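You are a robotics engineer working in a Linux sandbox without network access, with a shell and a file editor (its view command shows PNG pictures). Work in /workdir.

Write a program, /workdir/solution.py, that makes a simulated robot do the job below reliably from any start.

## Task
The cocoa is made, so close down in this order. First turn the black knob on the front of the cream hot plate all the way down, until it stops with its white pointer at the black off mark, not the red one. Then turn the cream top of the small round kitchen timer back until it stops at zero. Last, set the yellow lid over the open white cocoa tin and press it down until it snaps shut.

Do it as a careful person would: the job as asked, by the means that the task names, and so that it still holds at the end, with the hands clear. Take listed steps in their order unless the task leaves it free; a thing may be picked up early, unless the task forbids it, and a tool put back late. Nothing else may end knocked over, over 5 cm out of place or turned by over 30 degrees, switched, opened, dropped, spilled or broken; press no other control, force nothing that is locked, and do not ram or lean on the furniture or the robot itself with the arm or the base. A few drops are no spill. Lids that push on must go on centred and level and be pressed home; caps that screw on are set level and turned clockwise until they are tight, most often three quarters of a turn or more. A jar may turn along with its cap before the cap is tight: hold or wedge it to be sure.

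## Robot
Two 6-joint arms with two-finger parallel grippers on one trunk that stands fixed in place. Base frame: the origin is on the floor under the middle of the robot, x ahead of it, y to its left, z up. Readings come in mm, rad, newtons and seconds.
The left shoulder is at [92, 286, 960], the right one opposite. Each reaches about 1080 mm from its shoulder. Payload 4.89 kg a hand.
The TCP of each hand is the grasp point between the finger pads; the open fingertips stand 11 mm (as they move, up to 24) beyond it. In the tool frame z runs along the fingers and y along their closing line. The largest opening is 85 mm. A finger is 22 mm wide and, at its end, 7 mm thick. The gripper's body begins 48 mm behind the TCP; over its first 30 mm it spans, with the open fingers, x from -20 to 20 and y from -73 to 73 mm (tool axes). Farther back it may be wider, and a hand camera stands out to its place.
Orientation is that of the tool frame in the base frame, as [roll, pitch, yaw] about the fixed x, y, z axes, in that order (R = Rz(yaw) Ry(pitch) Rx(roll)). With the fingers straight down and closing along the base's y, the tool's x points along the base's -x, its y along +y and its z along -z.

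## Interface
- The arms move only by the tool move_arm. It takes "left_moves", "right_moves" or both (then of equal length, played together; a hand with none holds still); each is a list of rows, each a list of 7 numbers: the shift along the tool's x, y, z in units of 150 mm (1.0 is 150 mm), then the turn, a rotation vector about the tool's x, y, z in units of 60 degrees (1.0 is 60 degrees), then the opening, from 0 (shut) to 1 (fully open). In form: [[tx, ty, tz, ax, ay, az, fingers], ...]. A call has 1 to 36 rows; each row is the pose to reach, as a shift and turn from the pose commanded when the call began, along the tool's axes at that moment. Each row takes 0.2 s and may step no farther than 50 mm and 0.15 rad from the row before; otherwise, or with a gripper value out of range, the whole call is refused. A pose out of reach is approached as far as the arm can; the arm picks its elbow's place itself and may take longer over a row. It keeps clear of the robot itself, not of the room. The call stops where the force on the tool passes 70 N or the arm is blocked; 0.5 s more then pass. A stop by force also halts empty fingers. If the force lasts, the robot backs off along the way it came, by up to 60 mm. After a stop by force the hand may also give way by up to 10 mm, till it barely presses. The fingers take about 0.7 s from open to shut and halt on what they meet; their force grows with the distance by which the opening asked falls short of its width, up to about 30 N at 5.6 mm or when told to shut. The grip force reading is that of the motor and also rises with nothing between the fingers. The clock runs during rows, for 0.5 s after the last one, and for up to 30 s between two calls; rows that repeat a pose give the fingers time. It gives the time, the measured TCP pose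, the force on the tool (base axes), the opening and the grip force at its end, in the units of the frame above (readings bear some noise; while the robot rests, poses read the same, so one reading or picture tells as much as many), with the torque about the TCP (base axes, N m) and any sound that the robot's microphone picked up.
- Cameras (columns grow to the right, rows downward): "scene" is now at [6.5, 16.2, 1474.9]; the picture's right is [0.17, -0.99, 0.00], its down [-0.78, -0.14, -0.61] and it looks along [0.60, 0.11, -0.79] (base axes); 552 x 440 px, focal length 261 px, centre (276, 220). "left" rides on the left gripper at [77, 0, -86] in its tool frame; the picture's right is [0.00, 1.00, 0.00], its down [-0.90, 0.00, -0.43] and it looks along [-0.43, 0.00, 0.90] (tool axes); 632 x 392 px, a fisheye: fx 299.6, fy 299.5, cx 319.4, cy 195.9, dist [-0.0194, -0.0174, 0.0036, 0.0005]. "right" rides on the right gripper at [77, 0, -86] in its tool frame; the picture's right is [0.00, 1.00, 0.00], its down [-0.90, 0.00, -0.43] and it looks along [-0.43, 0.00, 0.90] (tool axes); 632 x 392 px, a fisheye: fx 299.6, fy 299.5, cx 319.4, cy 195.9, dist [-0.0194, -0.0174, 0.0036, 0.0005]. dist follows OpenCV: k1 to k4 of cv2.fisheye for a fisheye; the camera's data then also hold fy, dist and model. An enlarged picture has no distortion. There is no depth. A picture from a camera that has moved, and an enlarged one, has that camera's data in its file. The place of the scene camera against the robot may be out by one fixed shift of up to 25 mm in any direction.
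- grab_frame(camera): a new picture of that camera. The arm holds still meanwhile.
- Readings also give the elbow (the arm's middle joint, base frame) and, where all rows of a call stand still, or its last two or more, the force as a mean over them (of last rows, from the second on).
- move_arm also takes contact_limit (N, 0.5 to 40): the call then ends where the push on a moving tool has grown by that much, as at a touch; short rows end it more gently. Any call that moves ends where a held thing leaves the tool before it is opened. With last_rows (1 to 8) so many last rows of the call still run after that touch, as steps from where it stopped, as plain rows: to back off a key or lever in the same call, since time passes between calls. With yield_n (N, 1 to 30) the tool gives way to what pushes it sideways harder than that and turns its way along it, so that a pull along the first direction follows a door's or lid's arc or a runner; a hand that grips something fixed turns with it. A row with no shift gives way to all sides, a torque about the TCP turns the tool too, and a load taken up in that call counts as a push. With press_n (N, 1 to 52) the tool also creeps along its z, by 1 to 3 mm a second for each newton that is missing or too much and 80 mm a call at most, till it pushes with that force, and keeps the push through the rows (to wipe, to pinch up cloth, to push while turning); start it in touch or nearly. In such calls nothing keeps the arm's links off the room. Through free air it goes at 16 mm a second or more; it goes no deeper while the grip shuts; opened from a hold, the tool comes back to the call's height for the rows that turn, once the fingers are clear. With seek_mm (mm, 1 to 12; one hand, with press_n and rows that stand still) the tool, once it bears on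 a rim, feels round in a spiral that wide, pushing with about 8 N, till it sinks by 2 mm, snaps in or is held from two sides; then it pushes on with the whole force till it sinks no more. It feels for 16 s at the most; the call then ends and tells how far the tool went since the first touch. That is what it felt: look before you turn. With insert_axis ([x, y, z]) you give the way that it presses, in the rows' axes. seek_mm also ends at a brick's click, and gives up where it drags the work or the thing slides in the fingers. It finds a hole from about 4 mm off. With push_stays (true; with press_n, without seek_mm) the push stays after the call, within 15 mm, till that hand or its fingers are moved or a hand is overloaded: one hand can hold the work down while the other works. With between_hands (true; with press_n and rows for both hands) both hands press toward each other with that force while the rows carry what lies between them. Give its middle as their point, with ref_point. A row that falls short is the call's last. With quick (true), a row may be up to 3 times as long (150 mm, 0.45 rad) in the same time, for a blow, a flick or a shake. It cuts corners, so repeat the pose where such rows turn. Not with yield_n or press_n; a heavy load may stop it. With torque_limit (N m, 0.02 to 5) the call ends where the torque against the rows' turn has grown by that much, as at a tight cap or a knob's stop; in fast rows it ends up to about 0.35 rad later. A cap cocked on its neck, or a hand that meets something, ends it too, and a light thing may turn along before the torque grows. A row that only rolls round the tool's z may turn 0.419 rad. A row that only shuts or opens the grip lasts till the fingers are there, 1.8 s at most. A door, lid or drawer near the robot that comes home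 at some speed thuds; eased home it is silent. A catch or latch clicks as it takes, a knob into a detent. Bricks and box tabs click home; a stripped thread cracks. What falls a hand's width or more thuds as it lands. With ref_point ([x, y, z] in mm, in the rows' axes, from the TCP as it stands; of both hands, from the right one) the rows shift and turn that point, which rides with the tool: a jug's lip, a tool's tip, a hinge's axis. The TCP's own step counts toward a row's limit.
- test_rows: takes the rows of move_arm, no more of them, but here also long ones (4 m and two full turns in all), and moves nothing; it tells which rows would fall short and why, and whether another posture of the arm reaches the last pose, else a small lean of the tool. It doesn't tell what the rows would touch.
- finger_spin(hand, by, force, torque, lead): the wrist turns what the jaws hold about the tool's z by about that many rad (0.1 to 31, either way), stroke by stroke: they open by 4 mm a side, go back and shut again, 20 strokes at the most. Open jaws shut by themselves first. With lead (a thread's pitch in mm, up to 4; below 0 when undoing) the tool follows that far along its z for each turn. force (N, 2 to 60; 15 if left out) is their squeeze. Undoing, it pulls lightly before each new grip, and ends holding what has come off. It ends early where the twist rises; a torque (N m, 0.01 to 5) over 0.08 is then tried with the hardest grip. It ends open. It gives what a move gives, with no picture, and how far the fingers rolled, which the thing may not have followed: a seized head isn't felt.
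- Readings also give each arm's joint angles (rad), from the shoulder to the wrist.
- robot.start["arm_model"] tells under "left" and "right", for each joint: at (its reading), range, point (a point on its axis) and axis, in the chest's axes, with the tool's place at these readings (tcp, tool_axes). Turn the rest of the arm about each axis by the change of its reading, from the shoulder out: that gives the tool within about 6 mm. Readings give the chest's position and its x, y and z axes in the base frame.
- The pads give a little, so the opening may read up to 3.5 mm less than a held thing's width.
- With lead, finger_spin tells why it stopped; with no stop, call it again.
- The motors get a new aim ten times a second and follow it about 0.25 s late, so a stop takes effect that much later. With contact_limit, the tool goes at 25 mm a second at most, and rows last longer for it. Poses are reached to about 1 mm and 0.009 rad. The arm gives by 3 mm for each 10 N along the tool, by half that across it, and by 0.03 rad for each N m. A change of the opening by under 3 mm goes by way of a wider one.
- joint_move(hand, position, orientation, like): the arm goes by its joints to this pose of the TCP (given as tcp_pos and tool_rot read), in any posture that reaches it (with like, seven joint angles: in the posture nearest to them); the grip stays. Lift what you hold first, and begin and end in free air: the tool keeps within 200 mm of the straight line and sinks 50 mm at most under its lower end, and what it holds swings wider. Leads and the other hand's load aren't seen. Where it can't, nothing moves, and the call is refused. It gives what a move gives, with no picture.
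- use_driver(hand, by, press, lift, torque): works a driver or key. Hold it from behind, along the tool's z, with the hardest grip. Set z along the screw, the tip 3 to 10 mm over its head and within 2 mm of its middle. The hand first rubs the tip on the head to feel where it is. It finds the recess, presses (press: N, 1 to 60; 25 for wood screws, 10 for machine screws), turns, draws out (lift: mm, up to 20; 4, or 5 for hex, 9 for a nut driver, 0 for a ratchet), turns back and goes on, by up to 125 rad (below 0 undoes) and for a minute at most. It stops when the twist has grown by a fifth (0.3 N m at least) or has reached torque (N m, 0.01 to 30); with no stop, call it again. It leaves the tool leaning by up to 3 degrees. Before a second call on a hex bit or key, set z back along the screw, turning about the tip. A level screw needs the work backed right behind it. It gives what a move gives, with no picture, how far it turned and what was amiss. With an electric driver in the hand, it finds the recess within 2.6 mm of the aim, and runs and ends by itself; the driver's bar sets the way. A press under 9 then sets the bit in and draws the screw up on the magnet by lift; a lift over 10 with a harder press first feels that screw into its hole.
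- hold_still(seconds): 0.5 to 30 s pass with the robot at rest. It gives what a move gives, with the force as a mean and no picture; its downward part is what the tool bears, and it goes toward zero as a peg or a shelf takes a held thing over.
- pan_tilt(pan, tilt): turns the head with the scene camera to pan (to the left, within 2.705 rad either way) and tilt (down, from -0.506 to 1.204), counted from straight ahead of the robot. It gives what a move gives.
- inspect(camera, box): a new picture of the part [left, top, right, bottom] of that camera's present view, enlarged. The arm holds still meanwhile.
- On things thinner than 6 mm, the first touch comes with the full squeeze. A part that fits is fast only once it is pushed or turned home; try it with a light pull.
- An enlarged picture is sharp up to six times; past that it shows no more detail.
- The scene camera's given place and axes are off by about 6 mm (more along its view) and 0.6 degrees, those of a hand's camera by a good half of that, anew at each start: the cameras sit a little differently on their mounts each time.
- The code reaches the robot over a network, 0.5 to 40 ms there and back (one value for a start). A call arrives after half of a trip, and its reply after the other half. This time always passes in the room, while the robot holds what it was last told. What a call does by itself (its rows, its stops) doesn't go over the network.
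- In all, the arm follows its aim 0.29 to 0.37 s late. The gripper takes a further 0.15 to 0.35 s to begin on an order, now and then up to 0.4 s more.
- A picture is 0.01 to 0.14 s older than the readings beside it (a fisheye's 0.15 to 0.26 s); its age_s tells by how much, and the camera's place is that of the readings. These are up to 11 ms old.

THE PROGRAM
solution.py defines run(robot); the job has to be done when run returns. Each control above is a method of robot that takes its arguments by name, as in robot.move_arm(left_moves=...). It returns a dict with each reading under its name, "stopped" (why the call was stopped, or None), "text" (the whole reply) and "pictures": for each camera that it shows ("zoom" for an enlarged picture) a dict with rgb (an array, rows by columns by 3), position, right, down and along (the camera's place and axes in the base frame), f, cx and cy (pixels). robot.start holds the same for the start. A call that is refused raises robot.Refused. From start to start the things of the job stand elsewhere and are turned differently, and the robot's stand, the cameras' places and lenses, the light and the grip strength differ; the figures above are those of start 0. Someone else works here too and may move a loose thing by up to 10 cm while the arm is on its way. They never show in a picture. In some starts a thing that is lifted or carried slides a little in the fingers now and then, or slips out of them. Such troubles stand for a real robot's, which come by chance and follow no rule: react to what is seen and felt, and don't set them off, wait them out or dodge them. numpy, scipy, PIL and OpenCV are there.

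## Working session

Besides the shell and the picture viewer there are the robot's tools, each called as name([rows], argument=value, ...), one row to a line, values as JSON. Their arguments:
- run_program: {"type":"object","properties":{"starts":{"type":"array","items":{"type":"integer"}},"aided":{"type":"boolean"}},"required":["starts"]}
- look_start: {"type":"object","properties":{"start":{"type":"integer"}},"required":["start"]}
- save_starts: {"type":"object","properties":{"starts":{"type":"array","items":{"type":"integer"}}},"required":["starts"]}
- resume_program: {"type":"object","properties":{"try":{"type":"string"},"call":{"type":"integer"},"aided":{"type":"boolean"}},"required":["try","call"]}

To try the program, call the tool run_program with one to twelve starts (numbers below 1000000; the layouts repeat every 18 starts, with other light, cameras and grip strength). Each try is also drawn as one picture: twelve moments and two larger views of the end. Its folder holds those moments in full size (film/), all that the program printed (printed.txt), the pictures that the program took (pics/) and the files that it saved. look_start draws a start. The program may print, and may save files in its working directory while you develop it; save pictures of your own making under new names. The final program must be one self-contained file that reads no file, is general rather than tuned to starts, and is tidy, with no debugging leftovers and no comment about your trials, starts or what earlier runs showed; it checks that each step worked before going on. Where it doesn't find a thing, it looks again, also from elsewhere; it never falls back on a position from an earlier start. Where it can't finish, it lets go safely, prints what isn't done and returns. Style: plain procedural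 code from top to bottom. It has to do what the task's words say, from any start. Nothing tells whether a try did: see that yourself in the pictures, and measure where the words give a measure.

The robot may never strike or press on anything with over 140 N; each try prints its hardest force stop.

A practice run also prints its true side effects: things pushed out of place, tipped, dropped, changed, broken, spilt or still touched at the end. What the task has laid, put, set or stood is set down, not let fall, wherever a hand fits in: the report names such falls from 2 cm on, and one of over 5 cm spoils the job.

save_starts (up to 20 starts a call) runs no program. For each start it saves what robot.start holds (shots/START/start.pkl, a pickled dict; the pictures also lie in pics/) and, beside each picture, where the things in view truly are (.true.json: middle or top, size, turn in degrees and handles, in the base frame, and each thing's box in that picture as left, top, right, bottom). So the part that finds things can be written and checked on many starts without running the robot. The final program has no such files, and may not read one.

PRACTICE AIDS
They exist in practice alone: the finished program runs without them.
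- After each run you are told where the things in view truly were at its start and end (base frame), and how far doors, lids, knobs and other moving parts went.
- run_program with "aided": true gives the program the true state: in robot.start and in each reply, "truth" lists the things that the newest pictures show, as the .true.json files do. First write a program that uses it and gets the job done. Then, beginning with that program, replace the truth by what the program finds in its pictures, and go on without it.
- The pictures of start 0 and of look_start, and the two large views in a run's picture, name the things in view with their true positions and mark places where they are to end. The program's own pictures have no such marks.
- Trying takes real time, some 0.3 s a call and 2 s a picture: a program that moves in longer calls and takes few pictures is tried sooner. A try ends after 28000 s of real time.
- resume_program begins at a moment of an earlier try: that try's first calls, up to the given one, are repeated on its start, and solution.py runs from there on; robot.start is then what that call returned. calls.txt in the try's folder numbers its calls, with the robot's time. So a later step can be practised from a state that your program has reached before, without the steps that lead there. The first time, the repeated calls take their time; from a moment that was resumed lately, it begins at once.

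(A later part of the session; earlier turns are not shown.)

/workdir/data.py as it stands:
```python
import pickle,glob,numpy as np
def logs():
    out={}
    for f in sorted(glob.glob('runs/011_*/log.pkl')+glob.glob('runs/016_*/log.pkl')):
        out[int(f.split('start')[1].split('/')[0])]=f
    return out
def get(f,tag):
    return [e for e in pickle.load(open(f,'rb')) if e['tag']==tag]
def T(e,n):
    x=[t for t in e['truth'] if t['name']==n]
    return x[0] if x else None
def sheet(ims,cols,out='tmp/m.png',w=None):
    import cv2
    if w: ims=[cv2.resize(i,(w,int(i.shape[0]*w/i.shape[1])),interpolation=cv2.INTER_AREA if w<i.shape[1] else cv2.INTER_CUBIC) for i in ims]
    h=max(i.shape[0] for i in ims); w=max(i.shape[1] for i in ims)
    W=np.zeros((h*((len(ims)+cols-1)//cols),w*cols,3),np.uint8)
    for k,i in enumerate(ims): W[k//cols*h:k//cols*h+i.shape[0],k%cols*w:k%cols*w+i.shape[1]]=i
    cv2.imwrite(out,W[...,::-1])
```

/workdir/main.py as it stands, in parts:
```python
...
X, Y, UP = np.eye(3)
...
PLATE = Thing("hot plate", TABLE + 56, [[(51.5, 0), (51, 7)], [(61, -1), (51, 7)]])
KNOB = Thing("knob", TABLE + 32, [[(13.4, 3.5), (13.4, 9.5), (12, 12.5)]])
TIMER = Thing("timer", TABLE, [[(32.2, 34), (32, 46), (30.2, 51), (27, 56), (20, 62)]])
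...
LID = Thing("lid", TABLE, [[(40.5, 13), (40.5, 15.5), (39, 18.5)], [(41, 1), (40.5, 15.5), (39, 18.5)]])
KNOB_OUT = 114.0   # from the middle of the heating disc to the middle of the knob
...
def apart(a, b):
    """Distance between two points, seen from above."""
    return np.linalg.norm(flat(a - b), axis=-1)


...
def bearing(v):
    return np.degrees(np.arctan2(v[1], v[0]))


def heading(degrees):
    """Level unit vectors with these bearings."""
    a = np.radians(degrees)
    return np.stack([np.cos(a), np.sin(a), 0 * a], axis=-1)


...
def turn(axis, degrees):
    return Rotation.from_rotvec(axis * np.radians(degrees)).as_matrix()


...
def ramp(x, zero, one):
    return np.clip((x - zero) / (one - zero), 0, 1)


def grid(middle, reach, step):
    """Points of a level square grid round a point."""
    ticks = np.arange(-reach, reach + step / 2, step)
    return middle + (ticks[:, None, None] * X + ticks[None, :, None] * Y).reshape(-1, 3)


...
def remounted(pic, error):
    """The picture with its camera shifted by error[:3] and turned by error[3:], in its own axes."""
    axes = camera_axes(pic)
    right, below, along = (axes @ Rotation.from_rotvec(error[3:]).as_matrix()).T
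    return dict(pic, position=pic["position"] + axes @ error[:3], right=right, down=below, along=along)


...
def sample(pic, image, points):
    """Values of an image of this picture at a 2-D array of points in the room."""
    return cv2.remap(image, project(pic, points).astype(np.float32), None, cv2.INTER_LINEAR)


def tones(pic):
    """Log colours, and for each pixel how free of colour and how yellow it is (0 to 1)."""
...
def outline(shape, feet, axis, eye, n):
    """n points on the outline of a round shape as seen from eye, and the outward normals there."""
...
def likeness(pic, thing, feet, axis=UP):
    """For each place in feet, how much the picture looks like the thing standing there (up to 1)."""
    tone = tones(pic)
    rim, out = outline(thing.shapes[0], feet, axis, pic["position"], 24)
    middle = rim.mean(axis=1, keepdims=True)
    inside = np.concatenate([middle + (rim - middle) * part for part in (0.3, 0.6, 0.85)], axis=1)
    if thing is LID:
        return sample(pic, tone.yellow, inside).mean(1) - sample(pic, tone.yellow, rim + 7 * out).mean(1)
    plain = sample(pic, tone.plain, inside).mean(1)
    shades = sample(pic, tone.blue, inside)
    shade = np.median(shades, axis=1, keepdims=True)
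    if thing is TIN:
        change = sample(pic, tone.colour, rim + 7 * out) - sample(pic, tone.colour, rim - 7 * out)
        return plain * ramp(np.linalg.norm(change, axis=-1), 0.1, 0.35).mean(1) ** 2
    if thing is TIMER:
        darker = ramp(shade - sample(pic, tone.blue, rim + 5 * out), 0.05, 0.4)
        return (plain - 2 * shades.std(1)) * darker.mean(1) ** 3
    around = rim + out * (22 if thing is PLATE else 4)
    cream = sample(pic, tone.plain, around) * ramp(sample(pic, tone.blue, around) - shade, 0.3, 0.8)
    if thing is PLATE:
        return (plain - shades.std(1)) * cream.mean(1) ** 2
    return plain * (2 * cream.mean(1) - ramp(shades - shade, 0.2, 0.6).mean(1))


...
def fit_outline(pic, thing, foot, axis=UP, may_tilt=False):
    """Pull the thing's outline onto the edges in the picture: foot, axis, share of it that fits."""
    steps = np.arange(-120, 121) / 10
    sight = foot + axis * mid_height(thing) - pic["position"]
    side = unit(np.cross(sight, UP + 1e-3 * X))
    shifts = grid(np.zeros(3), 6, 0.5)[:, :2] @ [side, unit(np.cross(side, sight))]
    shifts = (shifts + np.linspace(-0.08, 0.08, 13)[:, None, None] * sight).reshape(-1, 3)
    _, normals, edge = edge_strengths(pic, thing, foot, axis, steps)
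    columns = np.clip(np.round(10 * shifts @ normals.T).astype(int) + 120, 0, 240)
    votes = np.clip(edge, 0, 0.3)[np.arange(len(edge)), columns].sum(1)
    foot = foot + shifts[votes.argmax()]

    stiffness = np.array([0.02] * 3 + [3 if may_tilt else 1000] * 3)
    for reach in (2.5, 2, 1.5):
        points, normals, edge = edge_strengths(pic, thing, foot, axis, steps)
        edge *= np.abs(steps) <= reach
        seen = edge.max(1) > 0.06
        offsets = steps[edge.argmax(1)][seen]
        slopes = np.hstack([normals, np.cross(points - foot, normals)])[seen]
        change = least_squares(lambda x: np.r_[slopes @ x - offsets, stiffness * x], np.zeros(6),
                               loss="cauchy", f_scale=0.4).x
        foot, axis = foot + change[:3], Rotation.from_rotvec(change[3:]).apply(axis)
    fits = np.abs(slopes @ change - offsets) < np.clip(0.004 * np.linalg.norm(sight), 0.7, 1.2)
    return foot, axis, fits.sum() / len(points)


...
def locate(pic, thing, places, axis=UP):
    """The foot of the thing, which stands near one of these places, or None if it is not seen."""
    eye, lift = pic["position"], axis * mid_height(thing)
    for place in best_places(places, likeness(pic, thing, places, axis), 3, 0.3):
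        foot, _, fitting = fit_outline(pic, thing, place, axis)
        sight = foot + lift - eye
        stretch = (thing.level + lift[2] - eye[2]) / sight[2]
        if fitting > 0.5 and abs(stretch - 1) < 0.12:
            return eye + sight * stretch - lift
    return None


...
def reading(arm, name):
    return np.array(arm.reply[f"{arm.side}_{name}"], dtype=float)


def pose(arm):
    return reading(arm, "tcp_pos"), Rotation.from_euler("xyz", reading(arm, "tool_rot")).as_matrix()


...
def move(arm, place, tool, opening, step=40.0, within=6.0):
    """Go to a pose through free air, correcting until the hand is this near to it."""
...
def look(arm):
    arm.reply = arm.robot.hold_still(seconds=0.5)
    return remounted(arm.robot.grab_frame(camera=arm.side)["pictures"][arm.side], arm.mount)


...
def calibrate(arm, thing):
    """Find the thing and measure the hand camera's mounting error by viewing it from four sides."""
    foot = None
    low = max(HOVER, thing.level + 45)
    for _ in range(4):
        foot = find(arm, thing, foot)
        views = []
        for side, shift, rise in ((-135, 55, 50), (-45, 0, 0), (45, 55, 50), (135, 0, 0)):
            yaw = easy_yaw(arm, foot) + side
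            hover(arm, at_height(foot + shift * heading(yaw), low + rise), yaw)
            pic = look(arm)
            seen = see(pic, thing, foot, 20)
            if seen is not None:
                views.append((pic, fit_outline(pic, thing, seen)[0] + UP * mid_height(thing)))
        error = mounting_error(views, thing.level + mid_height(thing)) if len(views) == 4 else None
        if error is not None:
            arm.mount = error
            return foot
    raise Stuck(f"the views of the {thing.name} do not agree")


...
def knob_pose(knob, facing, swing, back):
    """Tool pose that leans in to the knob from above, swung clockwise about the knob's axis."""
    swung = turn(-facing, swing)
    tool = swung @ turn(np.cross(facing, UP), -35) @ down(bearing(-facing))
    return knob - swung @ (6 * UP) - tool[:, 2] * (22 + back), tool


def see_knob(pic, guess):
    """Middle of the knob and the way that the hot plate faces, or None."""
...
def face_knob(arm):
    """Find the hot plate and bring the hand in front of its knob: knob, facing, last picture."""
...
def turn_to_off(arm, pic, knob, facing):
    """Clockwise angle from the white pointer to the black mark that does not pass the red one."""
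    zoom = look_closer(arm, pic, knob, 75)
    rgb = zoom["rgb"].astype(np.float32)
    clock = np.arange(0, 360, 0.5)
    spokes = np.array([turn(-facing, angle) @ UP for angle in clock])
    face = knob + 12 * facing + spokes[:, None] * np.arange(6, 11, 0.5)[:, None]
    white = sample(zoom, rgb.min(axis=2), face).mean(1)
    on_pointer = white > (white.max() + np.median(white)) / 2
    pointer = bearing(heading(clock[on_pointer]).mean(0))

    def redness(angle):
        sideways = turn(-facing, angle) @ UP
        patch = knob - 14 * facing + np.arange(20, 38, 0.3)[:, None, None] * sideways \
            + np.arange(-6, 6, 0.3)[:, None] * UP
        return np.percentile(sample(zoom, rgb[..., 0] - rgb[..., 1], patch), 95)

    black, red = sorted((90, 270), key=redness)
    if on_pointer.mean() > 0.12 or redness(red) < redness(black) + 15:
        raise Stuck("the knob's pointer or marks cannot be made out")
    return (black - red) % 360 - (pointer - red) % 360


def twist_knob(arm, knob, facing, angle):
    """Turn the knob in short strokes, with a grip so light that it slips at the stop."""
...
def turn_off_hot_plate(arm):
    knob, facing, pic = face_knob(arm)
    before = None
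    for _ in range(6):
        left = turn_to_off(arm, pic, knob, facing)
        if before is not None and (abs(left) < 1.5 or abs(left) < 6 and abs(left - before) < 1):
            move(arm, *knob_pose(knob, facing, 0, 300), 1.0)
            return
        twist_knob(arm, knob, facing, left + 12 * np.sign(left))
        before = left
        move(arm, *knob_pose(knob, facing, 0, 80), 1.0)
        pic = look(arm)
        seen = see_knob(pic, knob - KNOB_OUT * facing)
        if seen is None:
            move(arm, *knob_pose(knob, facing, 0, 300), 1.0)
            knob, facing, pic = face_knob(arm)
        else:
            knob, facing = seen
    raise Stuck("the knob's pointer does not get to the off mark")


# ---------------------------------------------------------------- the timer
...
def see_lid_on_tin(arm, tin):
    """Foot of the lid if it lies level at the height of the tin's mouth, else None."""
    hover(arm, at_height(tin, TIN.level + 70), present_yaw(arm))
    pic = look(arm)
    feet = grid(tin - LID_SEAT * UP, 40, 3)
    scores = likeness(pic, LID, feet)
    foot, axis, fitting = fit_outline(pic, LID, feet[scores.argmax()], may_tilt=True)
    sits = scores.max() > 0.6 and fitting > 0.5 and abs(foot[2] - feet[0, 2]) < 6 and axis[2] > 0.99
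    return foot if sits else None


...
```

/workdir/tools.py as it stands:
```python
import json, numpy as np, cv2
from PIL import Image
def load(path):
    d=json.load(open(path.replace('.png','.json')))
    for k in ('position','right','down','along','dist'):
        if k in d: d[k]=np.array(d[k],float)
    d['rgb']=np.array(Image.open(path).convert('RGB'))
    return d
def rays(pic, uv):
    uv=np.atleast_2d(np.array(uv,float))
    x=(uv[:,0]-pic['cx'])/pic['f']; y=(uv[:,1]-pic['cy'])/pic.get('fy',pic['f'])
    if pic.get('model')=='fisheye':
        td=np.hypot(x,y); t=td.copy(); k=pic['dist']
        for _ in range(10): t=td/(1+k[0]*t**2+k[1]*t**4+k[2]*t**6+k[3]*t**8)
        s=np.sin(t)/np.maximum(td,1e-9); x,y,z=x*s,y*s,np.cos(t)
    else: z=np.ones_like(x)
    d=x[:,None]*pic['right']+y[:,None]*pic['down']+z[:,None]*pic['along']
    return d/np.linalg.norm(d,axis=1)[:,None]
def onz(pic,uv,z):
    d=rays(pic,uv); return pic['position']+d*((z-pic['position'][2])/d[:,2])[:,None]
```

View /workdir/tmp/m.png

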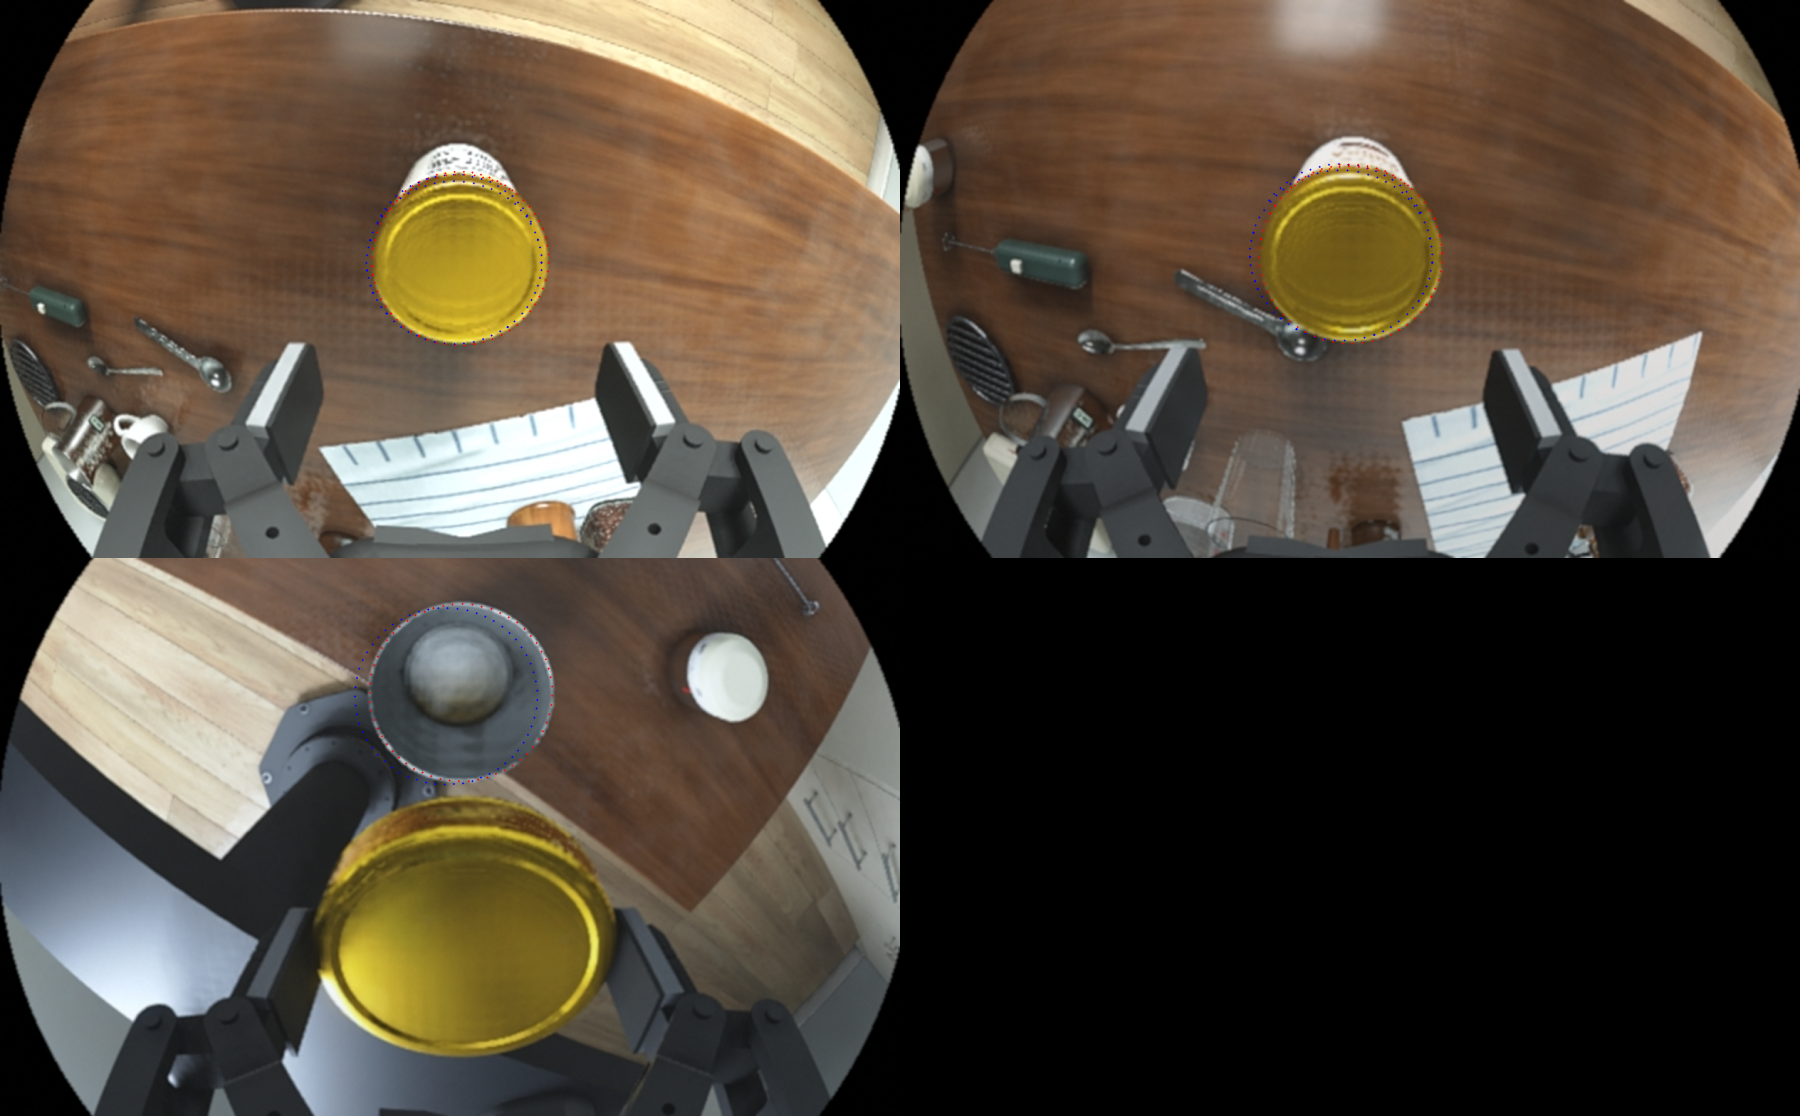

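```bash
cd /workdir && cat > t7.py <<'E'
import main
from main import *
import pickle
from data import sheet
np.set_printoptions(precision=2,suppress=True,linewidth=220)
D=pickle.load(open('tmp/D.pkl','rb')); CR=pickle.load(open('tmp/calR.pkl','rb')); CL=pickle.load(open('tmp/calL.pkl','rb'))
ims=[]
for s in (15,27,20):
  for tag,z in (('knobC','knobZ'),('knobD','knobZ2')):
    d=D[s]; p=remounted(d[tag]['pic'],CR[s]); zp=remounted(d[z]['pic'],CR[s]); k=np.array(d[tag]['true']['hot plate dial']['centre'])
    if s==15: print(d[tag]['true']['hot plate dial'], zp['rgb'].shape, p['position']-k)
    knob,facing=see_knob(p,k+[130,20,0])
    # rectified onto the face plane
    g=np.arange(-40,40,0.125)
    side=np.cross(UP,facing)
    pts=knob+12*facing+g[None,:,None]*side-g[:,None,None]*UP
    im=sample(zp,zp['rgb'],pts)
    for r in (6,11,13.4): cv2.circle(im,(320,320),int(r*8),(0,255,0),1)
    cv2.line(im,(0,320),(640,320),(0,255,0),1);cv2.line(im,(320,0),(320,640),(0,255,0),1)
    ims.append(im)
sheet(ims,3,w=600)
E
python t7.py
```

```text
{'name': 'hot plate dial', 'centre': [926.0, -110.0, 772.0], 'handles': [[923.0, -110.0, 772.0]], 'moves': 'turns', 'axis': [-1.0, 0.0, 0.0], 'pivot': [939.0, -110.0, 772.0], 'now': -70.0, 'shut_open': [-170.0, 0.0]} (632, 632, 3) [-176.38   23.47  103.93]
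{'name': 'hot plate dial', 'centre': [926.0, -110.0, 772.0], 'handles': [[923.0, -110.0, 772.0]], 'moves': 'turns', 'axis': [-1.0, 0.0, 0.0], 'pivot': [939.0, -110.0, 772.0], 'now': -170.0, 'shut_open': [-170.0, 0.0]} (632, 632, 3) [-174.56    2.83  107.79]
```

View /workdir/tmp/m.png

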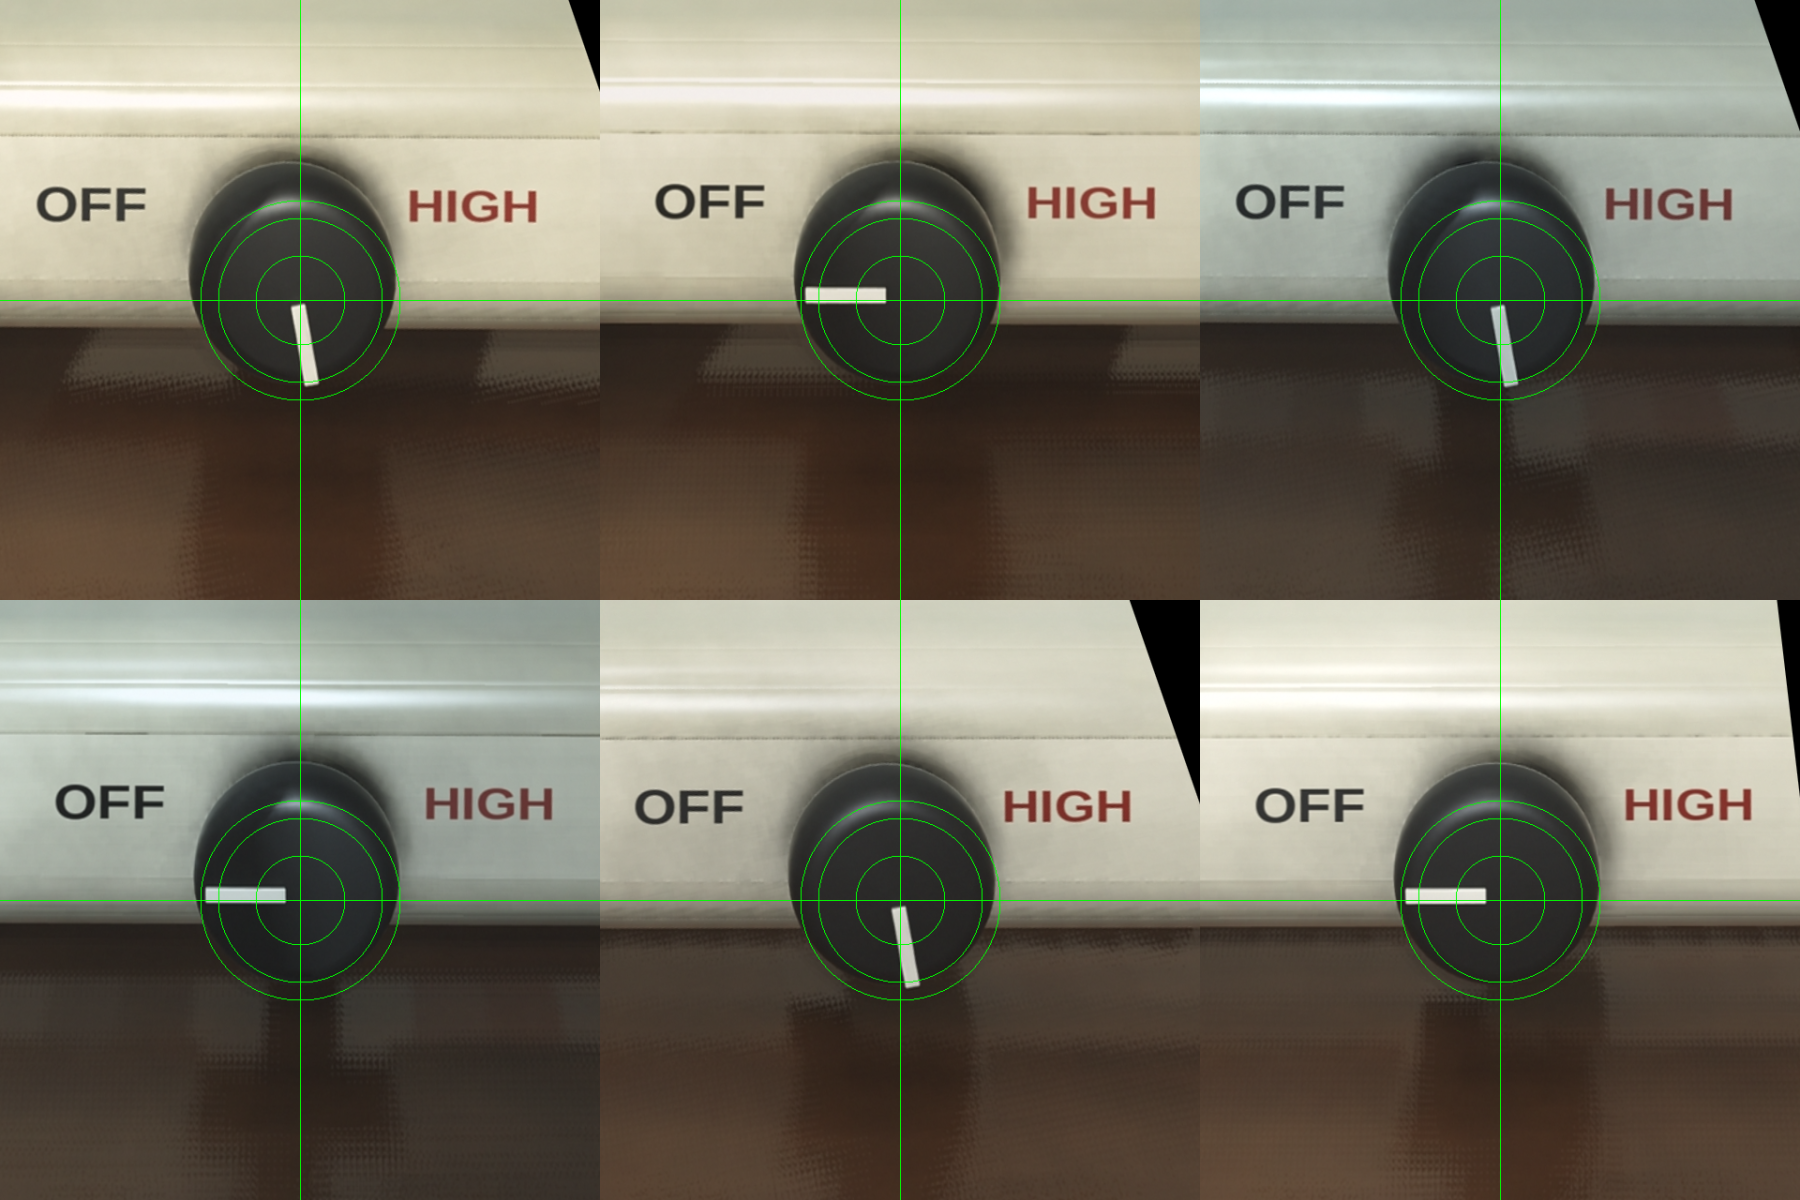

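```bash
cd /workdir && python - <<'E'
s=open('main.py').read()
def rep(a,b):
    global s
    assert s.count(a)==1,(s.count(a),a)
    s=s.replace(a,b)
rep('[[(13.4, 3.5), (13.4, 9.5), (12, 12.5)]]','[[(13.4, 2.5), (13.4, 8.5), (12, 11.5)]]')
rep('''    steps = np.arange(-120, 121) / 10
''','''    steps = np.arange(-150, 151) / 10
''')
rep('grid(np.zeros(3), 6, 0.5)[:, :2]','grid(np.zeros(3), 8.4, 0.6)[:, :2]')
rep('.astype(int) + 120, 0, 240)','.astype(int) + 150, 0, 300)')
rep('''    clock = np.arange(0, 360, 0.5)
    spokes = np.array([turn(-facing, angle) @ UP for angle in clock])
    face = knob + 12 * facing + spokes[:, None] * np.arange(6, 11, 0.5)[:, None]
    white = sample(zoom, rgb.min(axis=2), face).mean(1)
    on_pointer = white > (white.max() + np.median(white)) / 2
    pointer = bearing(heading(clock[on_pointer]).mean(0))
''','''    spots = grid(np.zeros(3), 11, 0.12)
    spots = spots[np.linalg.norm(spots, axis=1) < 11, :2]
    face = knob + 10 * facing + spots @ [UP, np.cross(UP, facing)]
    white = sample(zoom, rgb.min(axis=2), face[None])[0]
    bar = spots[white > (np.percentile(white, 99) + np.median(white)) / 2]
    _, (length, width), (along, _) = np.linalg.svd(bar - bar.mean(0), full_matrices=False)
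    pointer = bearing(along * (along @ bar.mean(0)))
''')
rep('if on_pointer.mean() > 0.12 or redness','if length < 3.5 * width or redness')
rep('''    before = None
    for _ in range(6):
        left = turn_to_off(arm, pic, knob, facing)
        if before is not None and (abs(left) < 1.5 or abs(left) < 6 and abs(left - before) < 1):
            move(arm, *knob_pose(knob, facing, 0, 300), 1.0)
            return
        twist_knob(arm, knob, facing, left + 12 * np.sign(left))
        before = left
        move(arm, *knob_pose(knob, facing, 0, 80), 1.0)
        pic = look(arm)
        seen = see_knob(pic, knob - KNOB_OUT * facing)
        if seen is None:
            move(arm, *knob_pose(knob, facing, 0, 300), 1.0)
            knob, facing, pic = face_knob(arm)
        else:
            knob, facing = seen
''','''    left = turn_to_off(arm, pic, knob, facing)
    way = np.copysign(1, left)
    for _ in range(5):
        twist_knob(arm, knob, facing, left + 12 * way)
        move(arm, *knob_pose(knob, facing, 0, 80), 1.0)
        pic = look(arm)
        seen = see_knob(pic, knob - KNOB_OUT * facing)
        if seen is None:
            move(arm, *knob_pose(knob, facing, 0, 300), 1.0)
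            knob, facing, pic = face_knob(arm)
        else:
            knob, facing = seen
        left = turn_to_off(arm, pic, knob, facing)
        if left * way < 1.2:
            move(arm, *knob_pose(knob, facing, 0, 300), 1.0)
            return
''')
rep('''    foot, axis, fitting = fit_outline(pic, LID, feet[scores.argmax()], may_tilt=True)
    sits = scores.max() > 0.6 and fitting > 0.5 and abs(foot[2] - feet[0, 2]) < 6 and axis[2] > 0.99
''','''    foot, _, fitting = fit_outline(pic, LID, feet[scores.argmax()])
    sits = scores.max() > 0.6 and fitting > 0.5 and abs(foot[2] - feet[0, 2]) < 6
''')
open('main.py','w').write(s)
E
python t4.py; python t2.py
```

```text
knobA [ 1.2 -0.2  0.1  0.   0.6 75. ] [0.6 0.6 0.2 0.  1.2 4.3] [ 0.2 -1.3 -0.4  0.  -1.  65.6] [ 2.4  0.7  0.4  0.   4.  84.4]
knobB [ 0.6 -0.1 -0.2  0.   0.9 93.6] [0.5 0.6 0.3 0.  0.7 2.8] [-0.3 -1.1 -0.7  0.  -0.2 85.6] [ 1.5  0.8  0.3  0.   2.4 95.6]
knobC [ 0.3 -0.2  0.1  0.1  0.7 90.9] [0.4 0.5 0.2 0.2 0.8 4.3] [-0.3 -1.2 -0.3 -0.2 -0.3 78.9] [ 1.2  0.5  0.5  0.8  2.5 95.6]
knobD [ 0.1  0.1  0.  -0.   0.8 90.4] [0.6 0.7 0.2 0.1 0.8 4.9] [-1.2 -1.1 -0.4 -0.2 -0.2 82.2] [ 1.1  1.1  0.4  0.2  2.6 98.9]
held1 [ 0.2  0.7 -0.2  0.9] [0.6 0.6 0.5 0.5] [-1.  -0.2 -1.   0.1] [1.2 1.8 1.1 2. ]
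held2 [ 0.2  0.7 -0.3  0.9] [0.8 0.8 0.3 0.6] [-1.2 -0.8 -0.7  0.1] [1.6 2.  0.4 2. ]
held3 [ 0.2  0.8 -0.3  1.2] [0.7 0.6 0.4 0.6] [-1.  -0.3 -0.8  0.4] [1.7 1.8 0.6 2.3]
set [-0.2  0.6 -0.2  0.9] [0.7 0.8 0.7 0.4] [-1.2 -0.9 -1.2  0.4] [1.7 2.  1.4 1.9]
11 None 868.0 13; 15 [0.3 1.5 2.6] 860.0 0; 3 None 870.0 9; 20 [0.4 0.6 2. ] 860.0 0; 22 [-0.9  0.1  1.8] 860.0 0; 23 [-0.5  0.3 -1.4] 860.0 0; 24 None 870.0 17; 25 [-0.7 -0.5  1.8] 860.0 0; 26 [0.2 0.3 1.5] 860.0 0; 27 [1.1 0.4 2.1] 860.0 0; 28 [0.7 1.  1.6] 861.0 0; 30 [-0.1  0.3  0.9] 860.0 0; 31 [0.5 1.2 1.2] 860.0 0; 32 [0.5 1.4 1.8] 860.0 0; 34 [-0.6  0.9  1.8] 860.0 0; 
timer timA [-0.1 -0.3  0.  98.6 69.1 31.5] [ 0.5  0.5  0.1  2.1  5.5 20.7] min [-0.3 92.2 60.6] max [ 0.3 64.6]
timer timC [-0.2  0.1 -0.  95.3 74.8 14.3] [0.5 0.5 0.2 5.2 6.3 8.4] min [-0.3 81.1 58. ] max [ 0.5 32.7]
tin tinA [ 0.2 -0.3  0.1 94.7 97.9 55.6] [ 0.7  0.6  0.1  2.6  2.4 13.1] min [-0.1 90.  93.1] max [ 0.3 89.2]
tin held2 [-0.  -0.5  0.  97.4 96.  58.6] [ 0.7  0.6  0.1  1.9  5.3 13.6] min [-0.1 92.2 81.8] max [ 0.2 78.3]
lid lidA [ 0.5  0.5 -0.9 76.4 94.8 34.4] [0.9 0.7 0.7 4.3 8.2 1.4] min [-2.6 68.9 69.3] max [-0.1 37.6]
lid lidC [  0.7  -0.4  -1.6  82.6 100.   34.9] [0.7 0.7 0.4 5.1 0.1 1.1] min [-2.2 68.9 99.7] max [-0.7 37.8]
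lid lidD [ 0.4 -0.6 -0.8 82.3 99.8 37.7] [0.8 0.7 0.3 5.4 0.5 1.7] min [-1.4 66.7 98.2] max [-0.2 38.8]
hot plate knobA [-1.9  0.1  2.3 77.1 90.9 56.9] [1.4 0.7 0.9 6.9 0.8 1.8] min [ 0.4 65.6 89.6] max [ 4.6 59.9]
hot plate knobB [-2.5 -0.6  2.9 83.2 77.3 55.9] [1.8 0.7 1.  2.5 5.  5.9] min [ 1.2 78.9 65. ] max [ 5.1 65.8]
hot plate knobC [-2.8  0.6  2.8 79.2 82.1 60.9] [1.9 0.7 1.  6.5 2.2 3.9] min [ 1.2 68.3 77.2] max [ 4.8 67.4]
hot plate knobD [-3.5 -0.1  3.1 80.1 79.5 56.3] [1.6 0.7 0.9 4.  4.3 3.4] min [ 1.6 71.7 65.3] max [ 5.6 61.1]
```

```bash
cd /workdir && cat > tail.py <<'E'


# ---- development tracing (not part of the final program)
import time as _time
np.set_printoptions(precision=1, suppress=True, linewidth=200)
_arms = []
def _fmt(v):
    if isinstance(v, SimpleNamespace): return v.side[0].upper()
    if isinstance(v, Thing): return v.name
    if isinstance(v, dict): return "pic"
    if isinstance(v, np.ndarray): return str(v) if v.size <= 6 else "."
    if isinstance(v, (tuple, list)): return "(" + ",".join(_fmt(x) for x in v) + ")" if len(v) < 4 else ".."
    if isinstance(v, (float, np.floating)): return "%.1f" % v
    return str(v)
def _now():
    return max([a.reply["time_s"] for a in _arms] + [0])
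def _trace(name):
    f = globals()[name]
    def g(*a, **k):
        r = f(*a, **k)
        print("%5.0f %s(%s) -> %s" % (_now(), name, ",".join(_fmt(x) for x in a), _fmt(r)))
        return r
    globals()[name] = g
for _n in ("see", "find", "mounting_error", "see_knob", "turn_to_off", "read_timer", "twist_timer", "see_held_lid", "pick_lid",
           "set_lid", "lid_depth", "see_lid_on_tin", "press_with_fingertips", "put_lid_back"):
    if _n in globals(): _trace(_n)
_new_arm = new_arm
def new_arm(robot, side):
    _arms.append(_new_arm(robot, side)); return _arms[-1]
_follow = follow
def follow(arm, poses, opening, **o):
    r = _follow(arm, poses, opening, **o)
    if not r or o or arm.reply.get("heard"):
        print("%5.0f   follow %s n=%d open=%.2f %s -> tcp %s miss %s F %s M %s w %.1f g %.1f stop=%s heard=%s" % (
            _now(), arm.side[0], len(poses), opening, o, pose(arm)[0], pose(arm)[0] - poses[-1][0], reading(arm, "contact_force"),
            np.round(100 * reading(arm, "moment")), reading(arm, "width"), reading(arm, "grip_force"), arm.reply["stopped"], arm.reply.get("heard")))
    return r
E
cat main.py tail.py > solution.py
```

```text
(no output)
```

run_program(starts=[36])

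```text
start 36: the program ran to its end; ended at 124 s after 81 calls; force stops 0; side effects: none; picture: runs/018_start36/film.png
truly, at the start (base frame, mm): hot plate dial middle [1026.0, -110.0, 772.0], turned to -70.0 degrees (shut -170.0, open 0.0); dial middle [448.0, -200.0, 788.0], turned to 89.3 degrees (shut 0.0, open 355.0); cocoa tin middle [582.0, 470.0, 803.0], turned 93.0 degrees; kitchen timer middle [448.0, -200.0, 757.0], turned -168.0 degrees; frother whisk middle [725.0, -130.0, 753.0], turned to -0.0 degrees (shut 0.0, open 360.0); steel measuring spoon middle [737.0, 217.0, 743.0], turned 75.0 degrees; frother switch middle [725.0, -10.0, 769.0], slid to 0.0 (shut 0.0, open 8.0); battery milk frother middle [725.0, 1.0, 753.0], turned -90.0 degrees; lid middle [570.0, 70.0, 749.0], turned -90.0 degrees; teaspoon middle [795.0, 110.0, 747.0], turned -80.0 degrees; tall tumbler middle [910.0, 240.0, 798.0], turned -90.0 degrees; trivet middle [900.0, -165.0, 747.0], turned -90.0 degrees; espresso cup middle [880.0, 130.0, 768.0], turned -120.0 degrees; steel milk jug middle [910.0, 0.0, 795.0], turned -130.0 degrees
truly, at the end (base frame, mm): dial middle [448.0, -200.0, 788.0], turned to 76.8 degrees (shut 0.0, open 355.0); cocoa tin middle [582.0, 470.0, 803.0], turned 93.0 degrees
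truly, parts that move: hot plate dial turns from -170 (shut) to 0 (open) degrees: -70 at the start, -70 to -70 on the way, -70 at the end; dial turns from 0 (shut) to 355 (open) degrees: 89.3 at the start, 76.8 to 89.3 on the way, 76.8 at the end; frother whisk turns from 0 (shut) to 360 (open) degrees: -0 at the start, -0 to -0 on the way, -0 at the end; frother switch slides from 0 (shut) to 8 (open) mm: 0 at the start, 0 to 0 on the way, 0 at the end
   13 see(pic,timer,[ 431.5 -185.   740. ]) -> [ 449.8 -200.5  740. ]
   13 find(R,timer,None) -> [ 449.8 -200.5  740. ]
   18 see(pic,timer,[ 449.8 -200.5  740. ],20) -> [ 446.5 -201.   740. ]
   23 see(pic,timer,[ 449.8 -200.5  740. ],20) -> [ 448.8 -201.4  740. ]
   28 see(pic,timer,[ 449.8 -200.5  740. ],20) -> [ 450.  -198.5  740. ]
   32 see(pic,timer,[ 449.8 -200.5  740. ],20) -> None
   39 see(pic,timer,[ 449.8 -200.5  740. ]) -> [ 450.3 -200.4  740. ]
   39 find(R,timer,[ 449.8 -200.5  740. ]) -> [ 450.3 -200.4  740. ]
   45 see(pic,timer,[ 450.3 -200.4  740. ],20) -> [ 446.7 -201.1  740. ]
   49 see(pic,timer,[ 450.3 -200.4  740. ],20) -> [ 448.9 -201.2  740. ]
   54 see(pic,timer,[ 450.3 -200.4  740. ],20) -> [ 450.4 -198.4  740. ]
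   59 see(pic,timer,[ 450.3 -200.4  740. ],20) -> None
   66 see(pic,timer,[ 450.3 -200.4  740. ]) -> [ 450.  -200.5  740. ]
   66 find(R,timer,[ 450.3 -200.4  740. ]) -> [ 450.  -200.5  740. ]
   71 see(pic,timer,[ 450.  -200.5  740. ],20) -> [ 446.5 -201.   740. ]
   75 see(pic,timer,[ 450.  -200.5  740. ],20) -> [ 448.8 -200.9  740. ]
   81 see(pic,timer,[ 450.  -200.5  740. ],20) -> [ 450.1 -198.6  740. ]
   85 see(pic,timer,[ 450.  -200.5  740. ],20) -> None
   92 see(pic,timer,[ 450.  -200.5  740. ]) -> [ 450.1 -200.9  740. ]
   92 find(R,timer,[ 450.  -200.5  740. ]) -> [ 450.1 -200.9  740. ]
   98 see(pic,timer,[ 450.1 -200.9  740. ],20) -> [ 446.8 -200.9  740. ]
  102 see(pic,timer,[ 450.1 -200.9  740. ],20) -> [ 448.8 -201.5  740. ]
  107 see(pic,timer,[ 450.1 -200.9  740. ],20) -> [ 450.1 -198.5  740. ]
  112 see(pic,timer,[ 450.1 -200.9  740. ],20) -> None
Stopped because the views of the timer do not agree. Not done: turn the hot plate off; turn the timer back to zero; snap the lid onto the tin.
  114 put_lid_back(R) -> None
  124 put_lid_back(L) -> None
```

```bash
cd /workdir && ls runs/018_start36/pics | head -30; cat > t8.py <<'E'
from main import *
from tools import load
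from data import sheet
import glob,sys
fs=sorted(glob.glob('runs/018_start36/pics/*.png'))
fs=[f for f in fs if not f.split('/')[-1].startswith('000')][:6]
sheet([load(f)['rgb'] for f in fs],3); print(fs)
E
python t8.py
```

```text
000_left.json
000_left.png
000_right.json
000_right.png
000_scene.json
000_scene.png
007_scene.json
007_scene.png
011_right.json
011_right.png
015_right.json
015_right.png
019_right.json
019_right.png
024_right.json
024_right.png
027_right.json
027_right.png
033_right.json
033_right.png
037_right.json
037_right.png
040_right.json
040_right.png
045_right.json
045_right.png
049_right.json
049_right.png
054_right.json
054_right.png
['runs/018_start36/pics/007_scene.png', 'runs/018_start36/pics/011_right.png', 'runs/018_start36/pics/015_right.png', 'runs/018_start36/pics/019_right.png', 'runs/018_start36/pics/024_right.png', 'runs/018_start36/pics/027_right.png']
```

View /workdir/tmp/m.png

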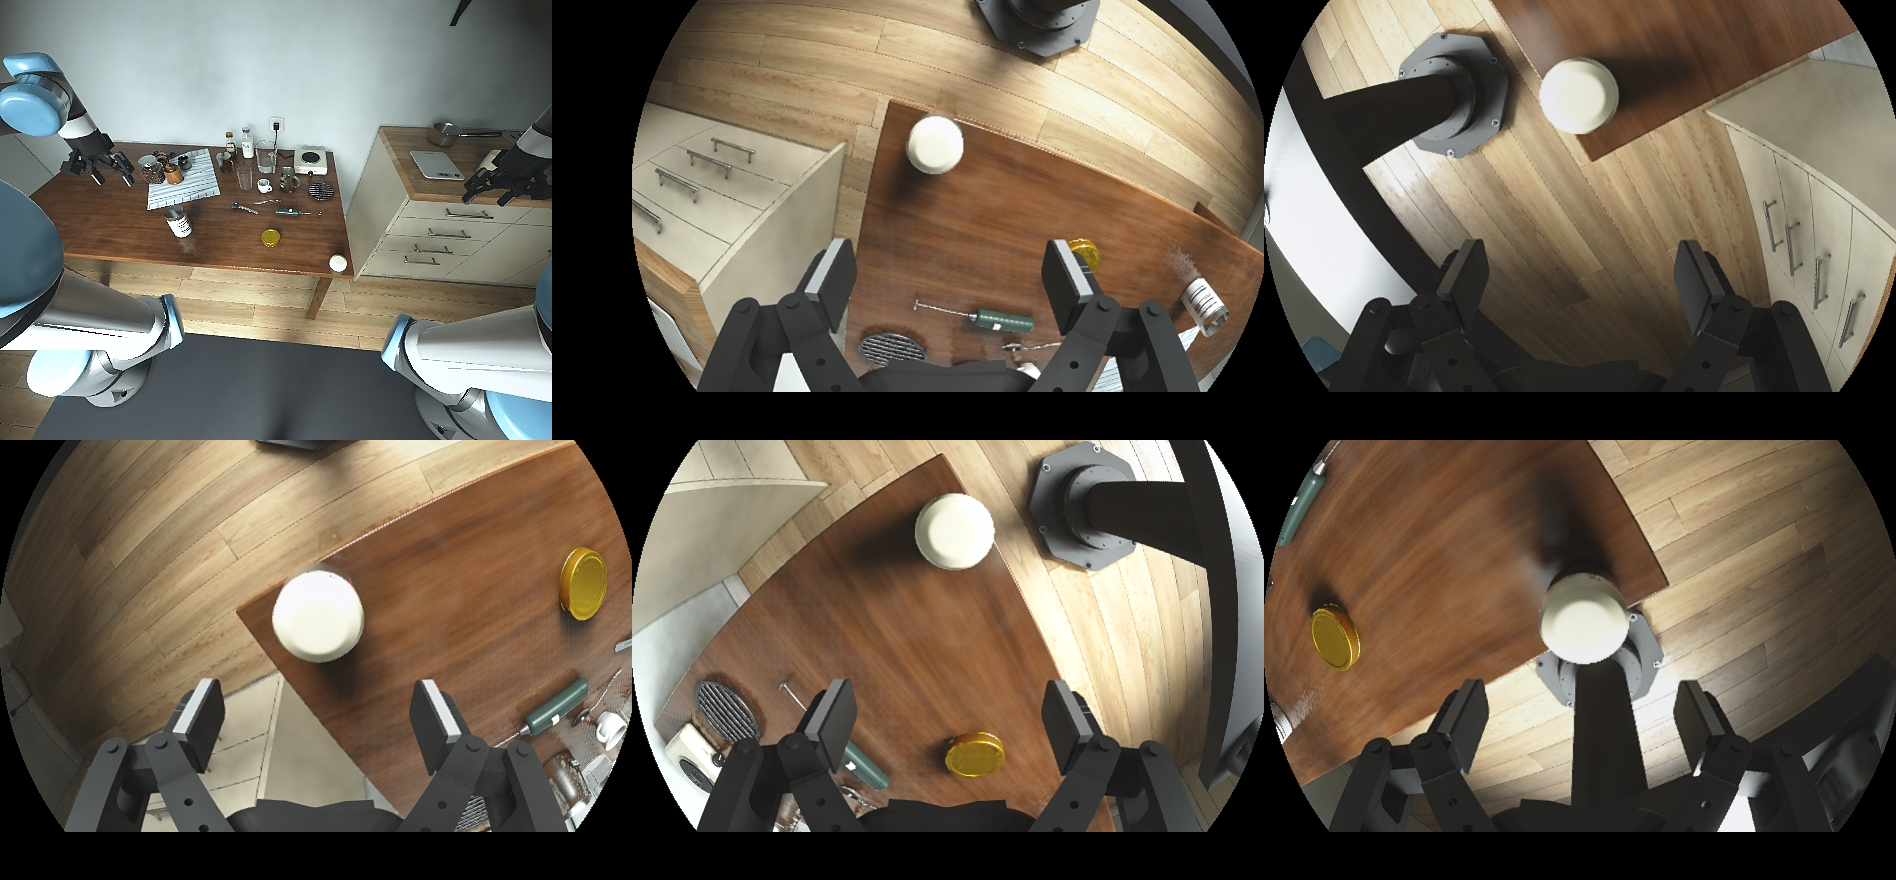

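```bash
cd /workdir && cat > t8.py <<'E'
from main import *
from tools import load
np.set_printoptions(precision=2,suppress=True,linewidth=220)
c=np.array([448,-200,740.])
for n in (11,15,19,24,27):
    p=load('runs/018_start36/pics/%03d_right.png'%n)
    pl=grid(c,120,4); sc=likeness(p,TIMER,pl); d=apart(pl,c)
    b=pl[d<10][sc[d<10].argmax()]
    tone=tones(p); rim,out=outline(TIMER.shapes[0],b[None],UP,p['position'],24); middle=rim.mean(axis=1,keepdims=True)
    inside = np.concatenate([middle + (rim - middle) * part for part in (0.3, 0.6, 0.85)], axis=1)
    sh=sample(p,tone.blue,inside); shade=np.median(sh)
    print(n,sc[d<10].max(),sc[d>30].max(),b-c,fit_outline(p,TIMER,b)[::2],'plain',sample(p,tone.plain,inside).mean(),'std',sh.std(),'dark',ramp(shade - sample(p, tone.blue, rim + 5 * out), 0.05, 0.4).mean())
E
python t8.py
```

```text
11 0.62233466 0.08210189 [-4.  0.  0.] (array([ 451.  , -200.4 ,  736.08]), np.float64(0.9555555555555556)) plain 0.99892765 std 0.1882965 dark 1.0
15 0.55334437 0.09175922 [-8.  0.  0.] (array([ 446.02, -201.55,  733.62]), np.float64(0.8888888888888888)) plain 0.9762719 std 0.19566868 dark 0.9816637
19 0.69447553 0.24386176 [-4.  0.  0.] (array([ 450.61, -202.54,  734.89]), np.float64(1.0)) plain 0.9961656 std 0.15084504 dark 1.0
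24 0.56764174 0.09153776 [0. 4. 0.] (array([ 450.3 , -197.97,  733.69]), np.float64(0.9777777777777777)) plain 1.0 std 0.21617915 dark 1.0
27 0.28706315 0.16907838 [-4.  4.  0.] (array([ 446.16, -197.08,  734.83]), np.float64(0.8444444444444444)) plain 0.99826473 std 0.3409419 dark 0.96810484
```

```bash
cd /workdir && python - <<'E'
s=open('main.py').read()
def rep(a,b):
    global s
    assert s.count(a)==1,(s.count(a),a)
    s=s.replace(a,b)
rep('return (plain - 2 * shades.std(1)) * darker.mean(1) ** 3','return plain ** 2 * np.exp(-2.5 * shades.std(1)) * darker.mean(1) ** 3')
rep('likeness(pic, thing, places, axis), 3, 0.3)','likeness(pic, thing, places, axis), 3, 0.15)')
rep('if len(views) == 4 else None','if len(views) >= 3 else None')
open('main.py','w').write(s)
E
cat t1.py; python t1.py | tail -30; cat main.py tail.py > solution.py
```

```text
from main import *
import pickle,time,sys
np.set_printoptions(precision=1,suppress=True,linewidth=220)
D=pickle.load(open('tmp/D.pkl','rb')); CR=pickle.load(open('tmp/calR.pkl','rb')); CL=pickle.load(open('tmp/calL.pkl','rb'))
NM={LID.name:'lid',TIMER.name:'dial',TIN.name:'cocoa tin',PLATE.name:'electric hot plate'}
def tr(e,th): return at_height(np.array(e['true'][NM[th.name]]['centre']),th.level)
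t0=time.time()
for s,d in D.items():
    out=f'{s:3d}'
    for th in (TIN,):
        places = grid(np.array([750, 75, th.level]), 520, 6.5); places=places[places[:,0]>280]
        p=d['scene']['pic']; sc=likeness(p,th,places)
        if th is TIN: sc*=label_likeness(p,places)
        dist=apart(places,tr(d['scene'],th))
        i=np.argmax(np.where(dist<60,sc,-9)); j=np.argmax(np.where(dist>=80,sc,-9))
        out+=f' | {th.name} {sc[i]:.2f} e{dist[i]:3.0f} o {sc[j]:.2f} {places[j,0]:4.0f},{places[j,1]:4.0f}'
    print(out)
print(time.time()-t0)
 11 | tin 0.89 e  4 o 0.47  841,  75
 15 | tin 0.53 e 12 o 0.29  964, 146
  3 | tin 0.78 e 12 o 0.36  854,  36
 20 | tin 0.63 e 33 o 0.50  860,  88
 22 | tin 0.49 e 10 o 0.39  906,  75
 23 | tin 0.80 e 20 o 0.41  880,  94
 24 | tin 0.51 e 10 o 0.19  789, 120
 25 | tin 0.81 e  6 o 0.40  815,  88
 26 | tin 0.73 e 18 o 0.50  880,  82
 27 | tin 0.62 e 25 o 0.52  886,  94
 28 | tin 0.60 e 12 o 0.34  796,  56
 30 | tin 0.36 e  9 o 0.38  848,  75
 31 | tin 0.63 e  9 o 0.35  860,  30
 32 | tin 0.65 e 29 o 0.48  874,  75
 34 | tin 0.46 e 23 o 0.41  874, 114
10.356821775436401
```

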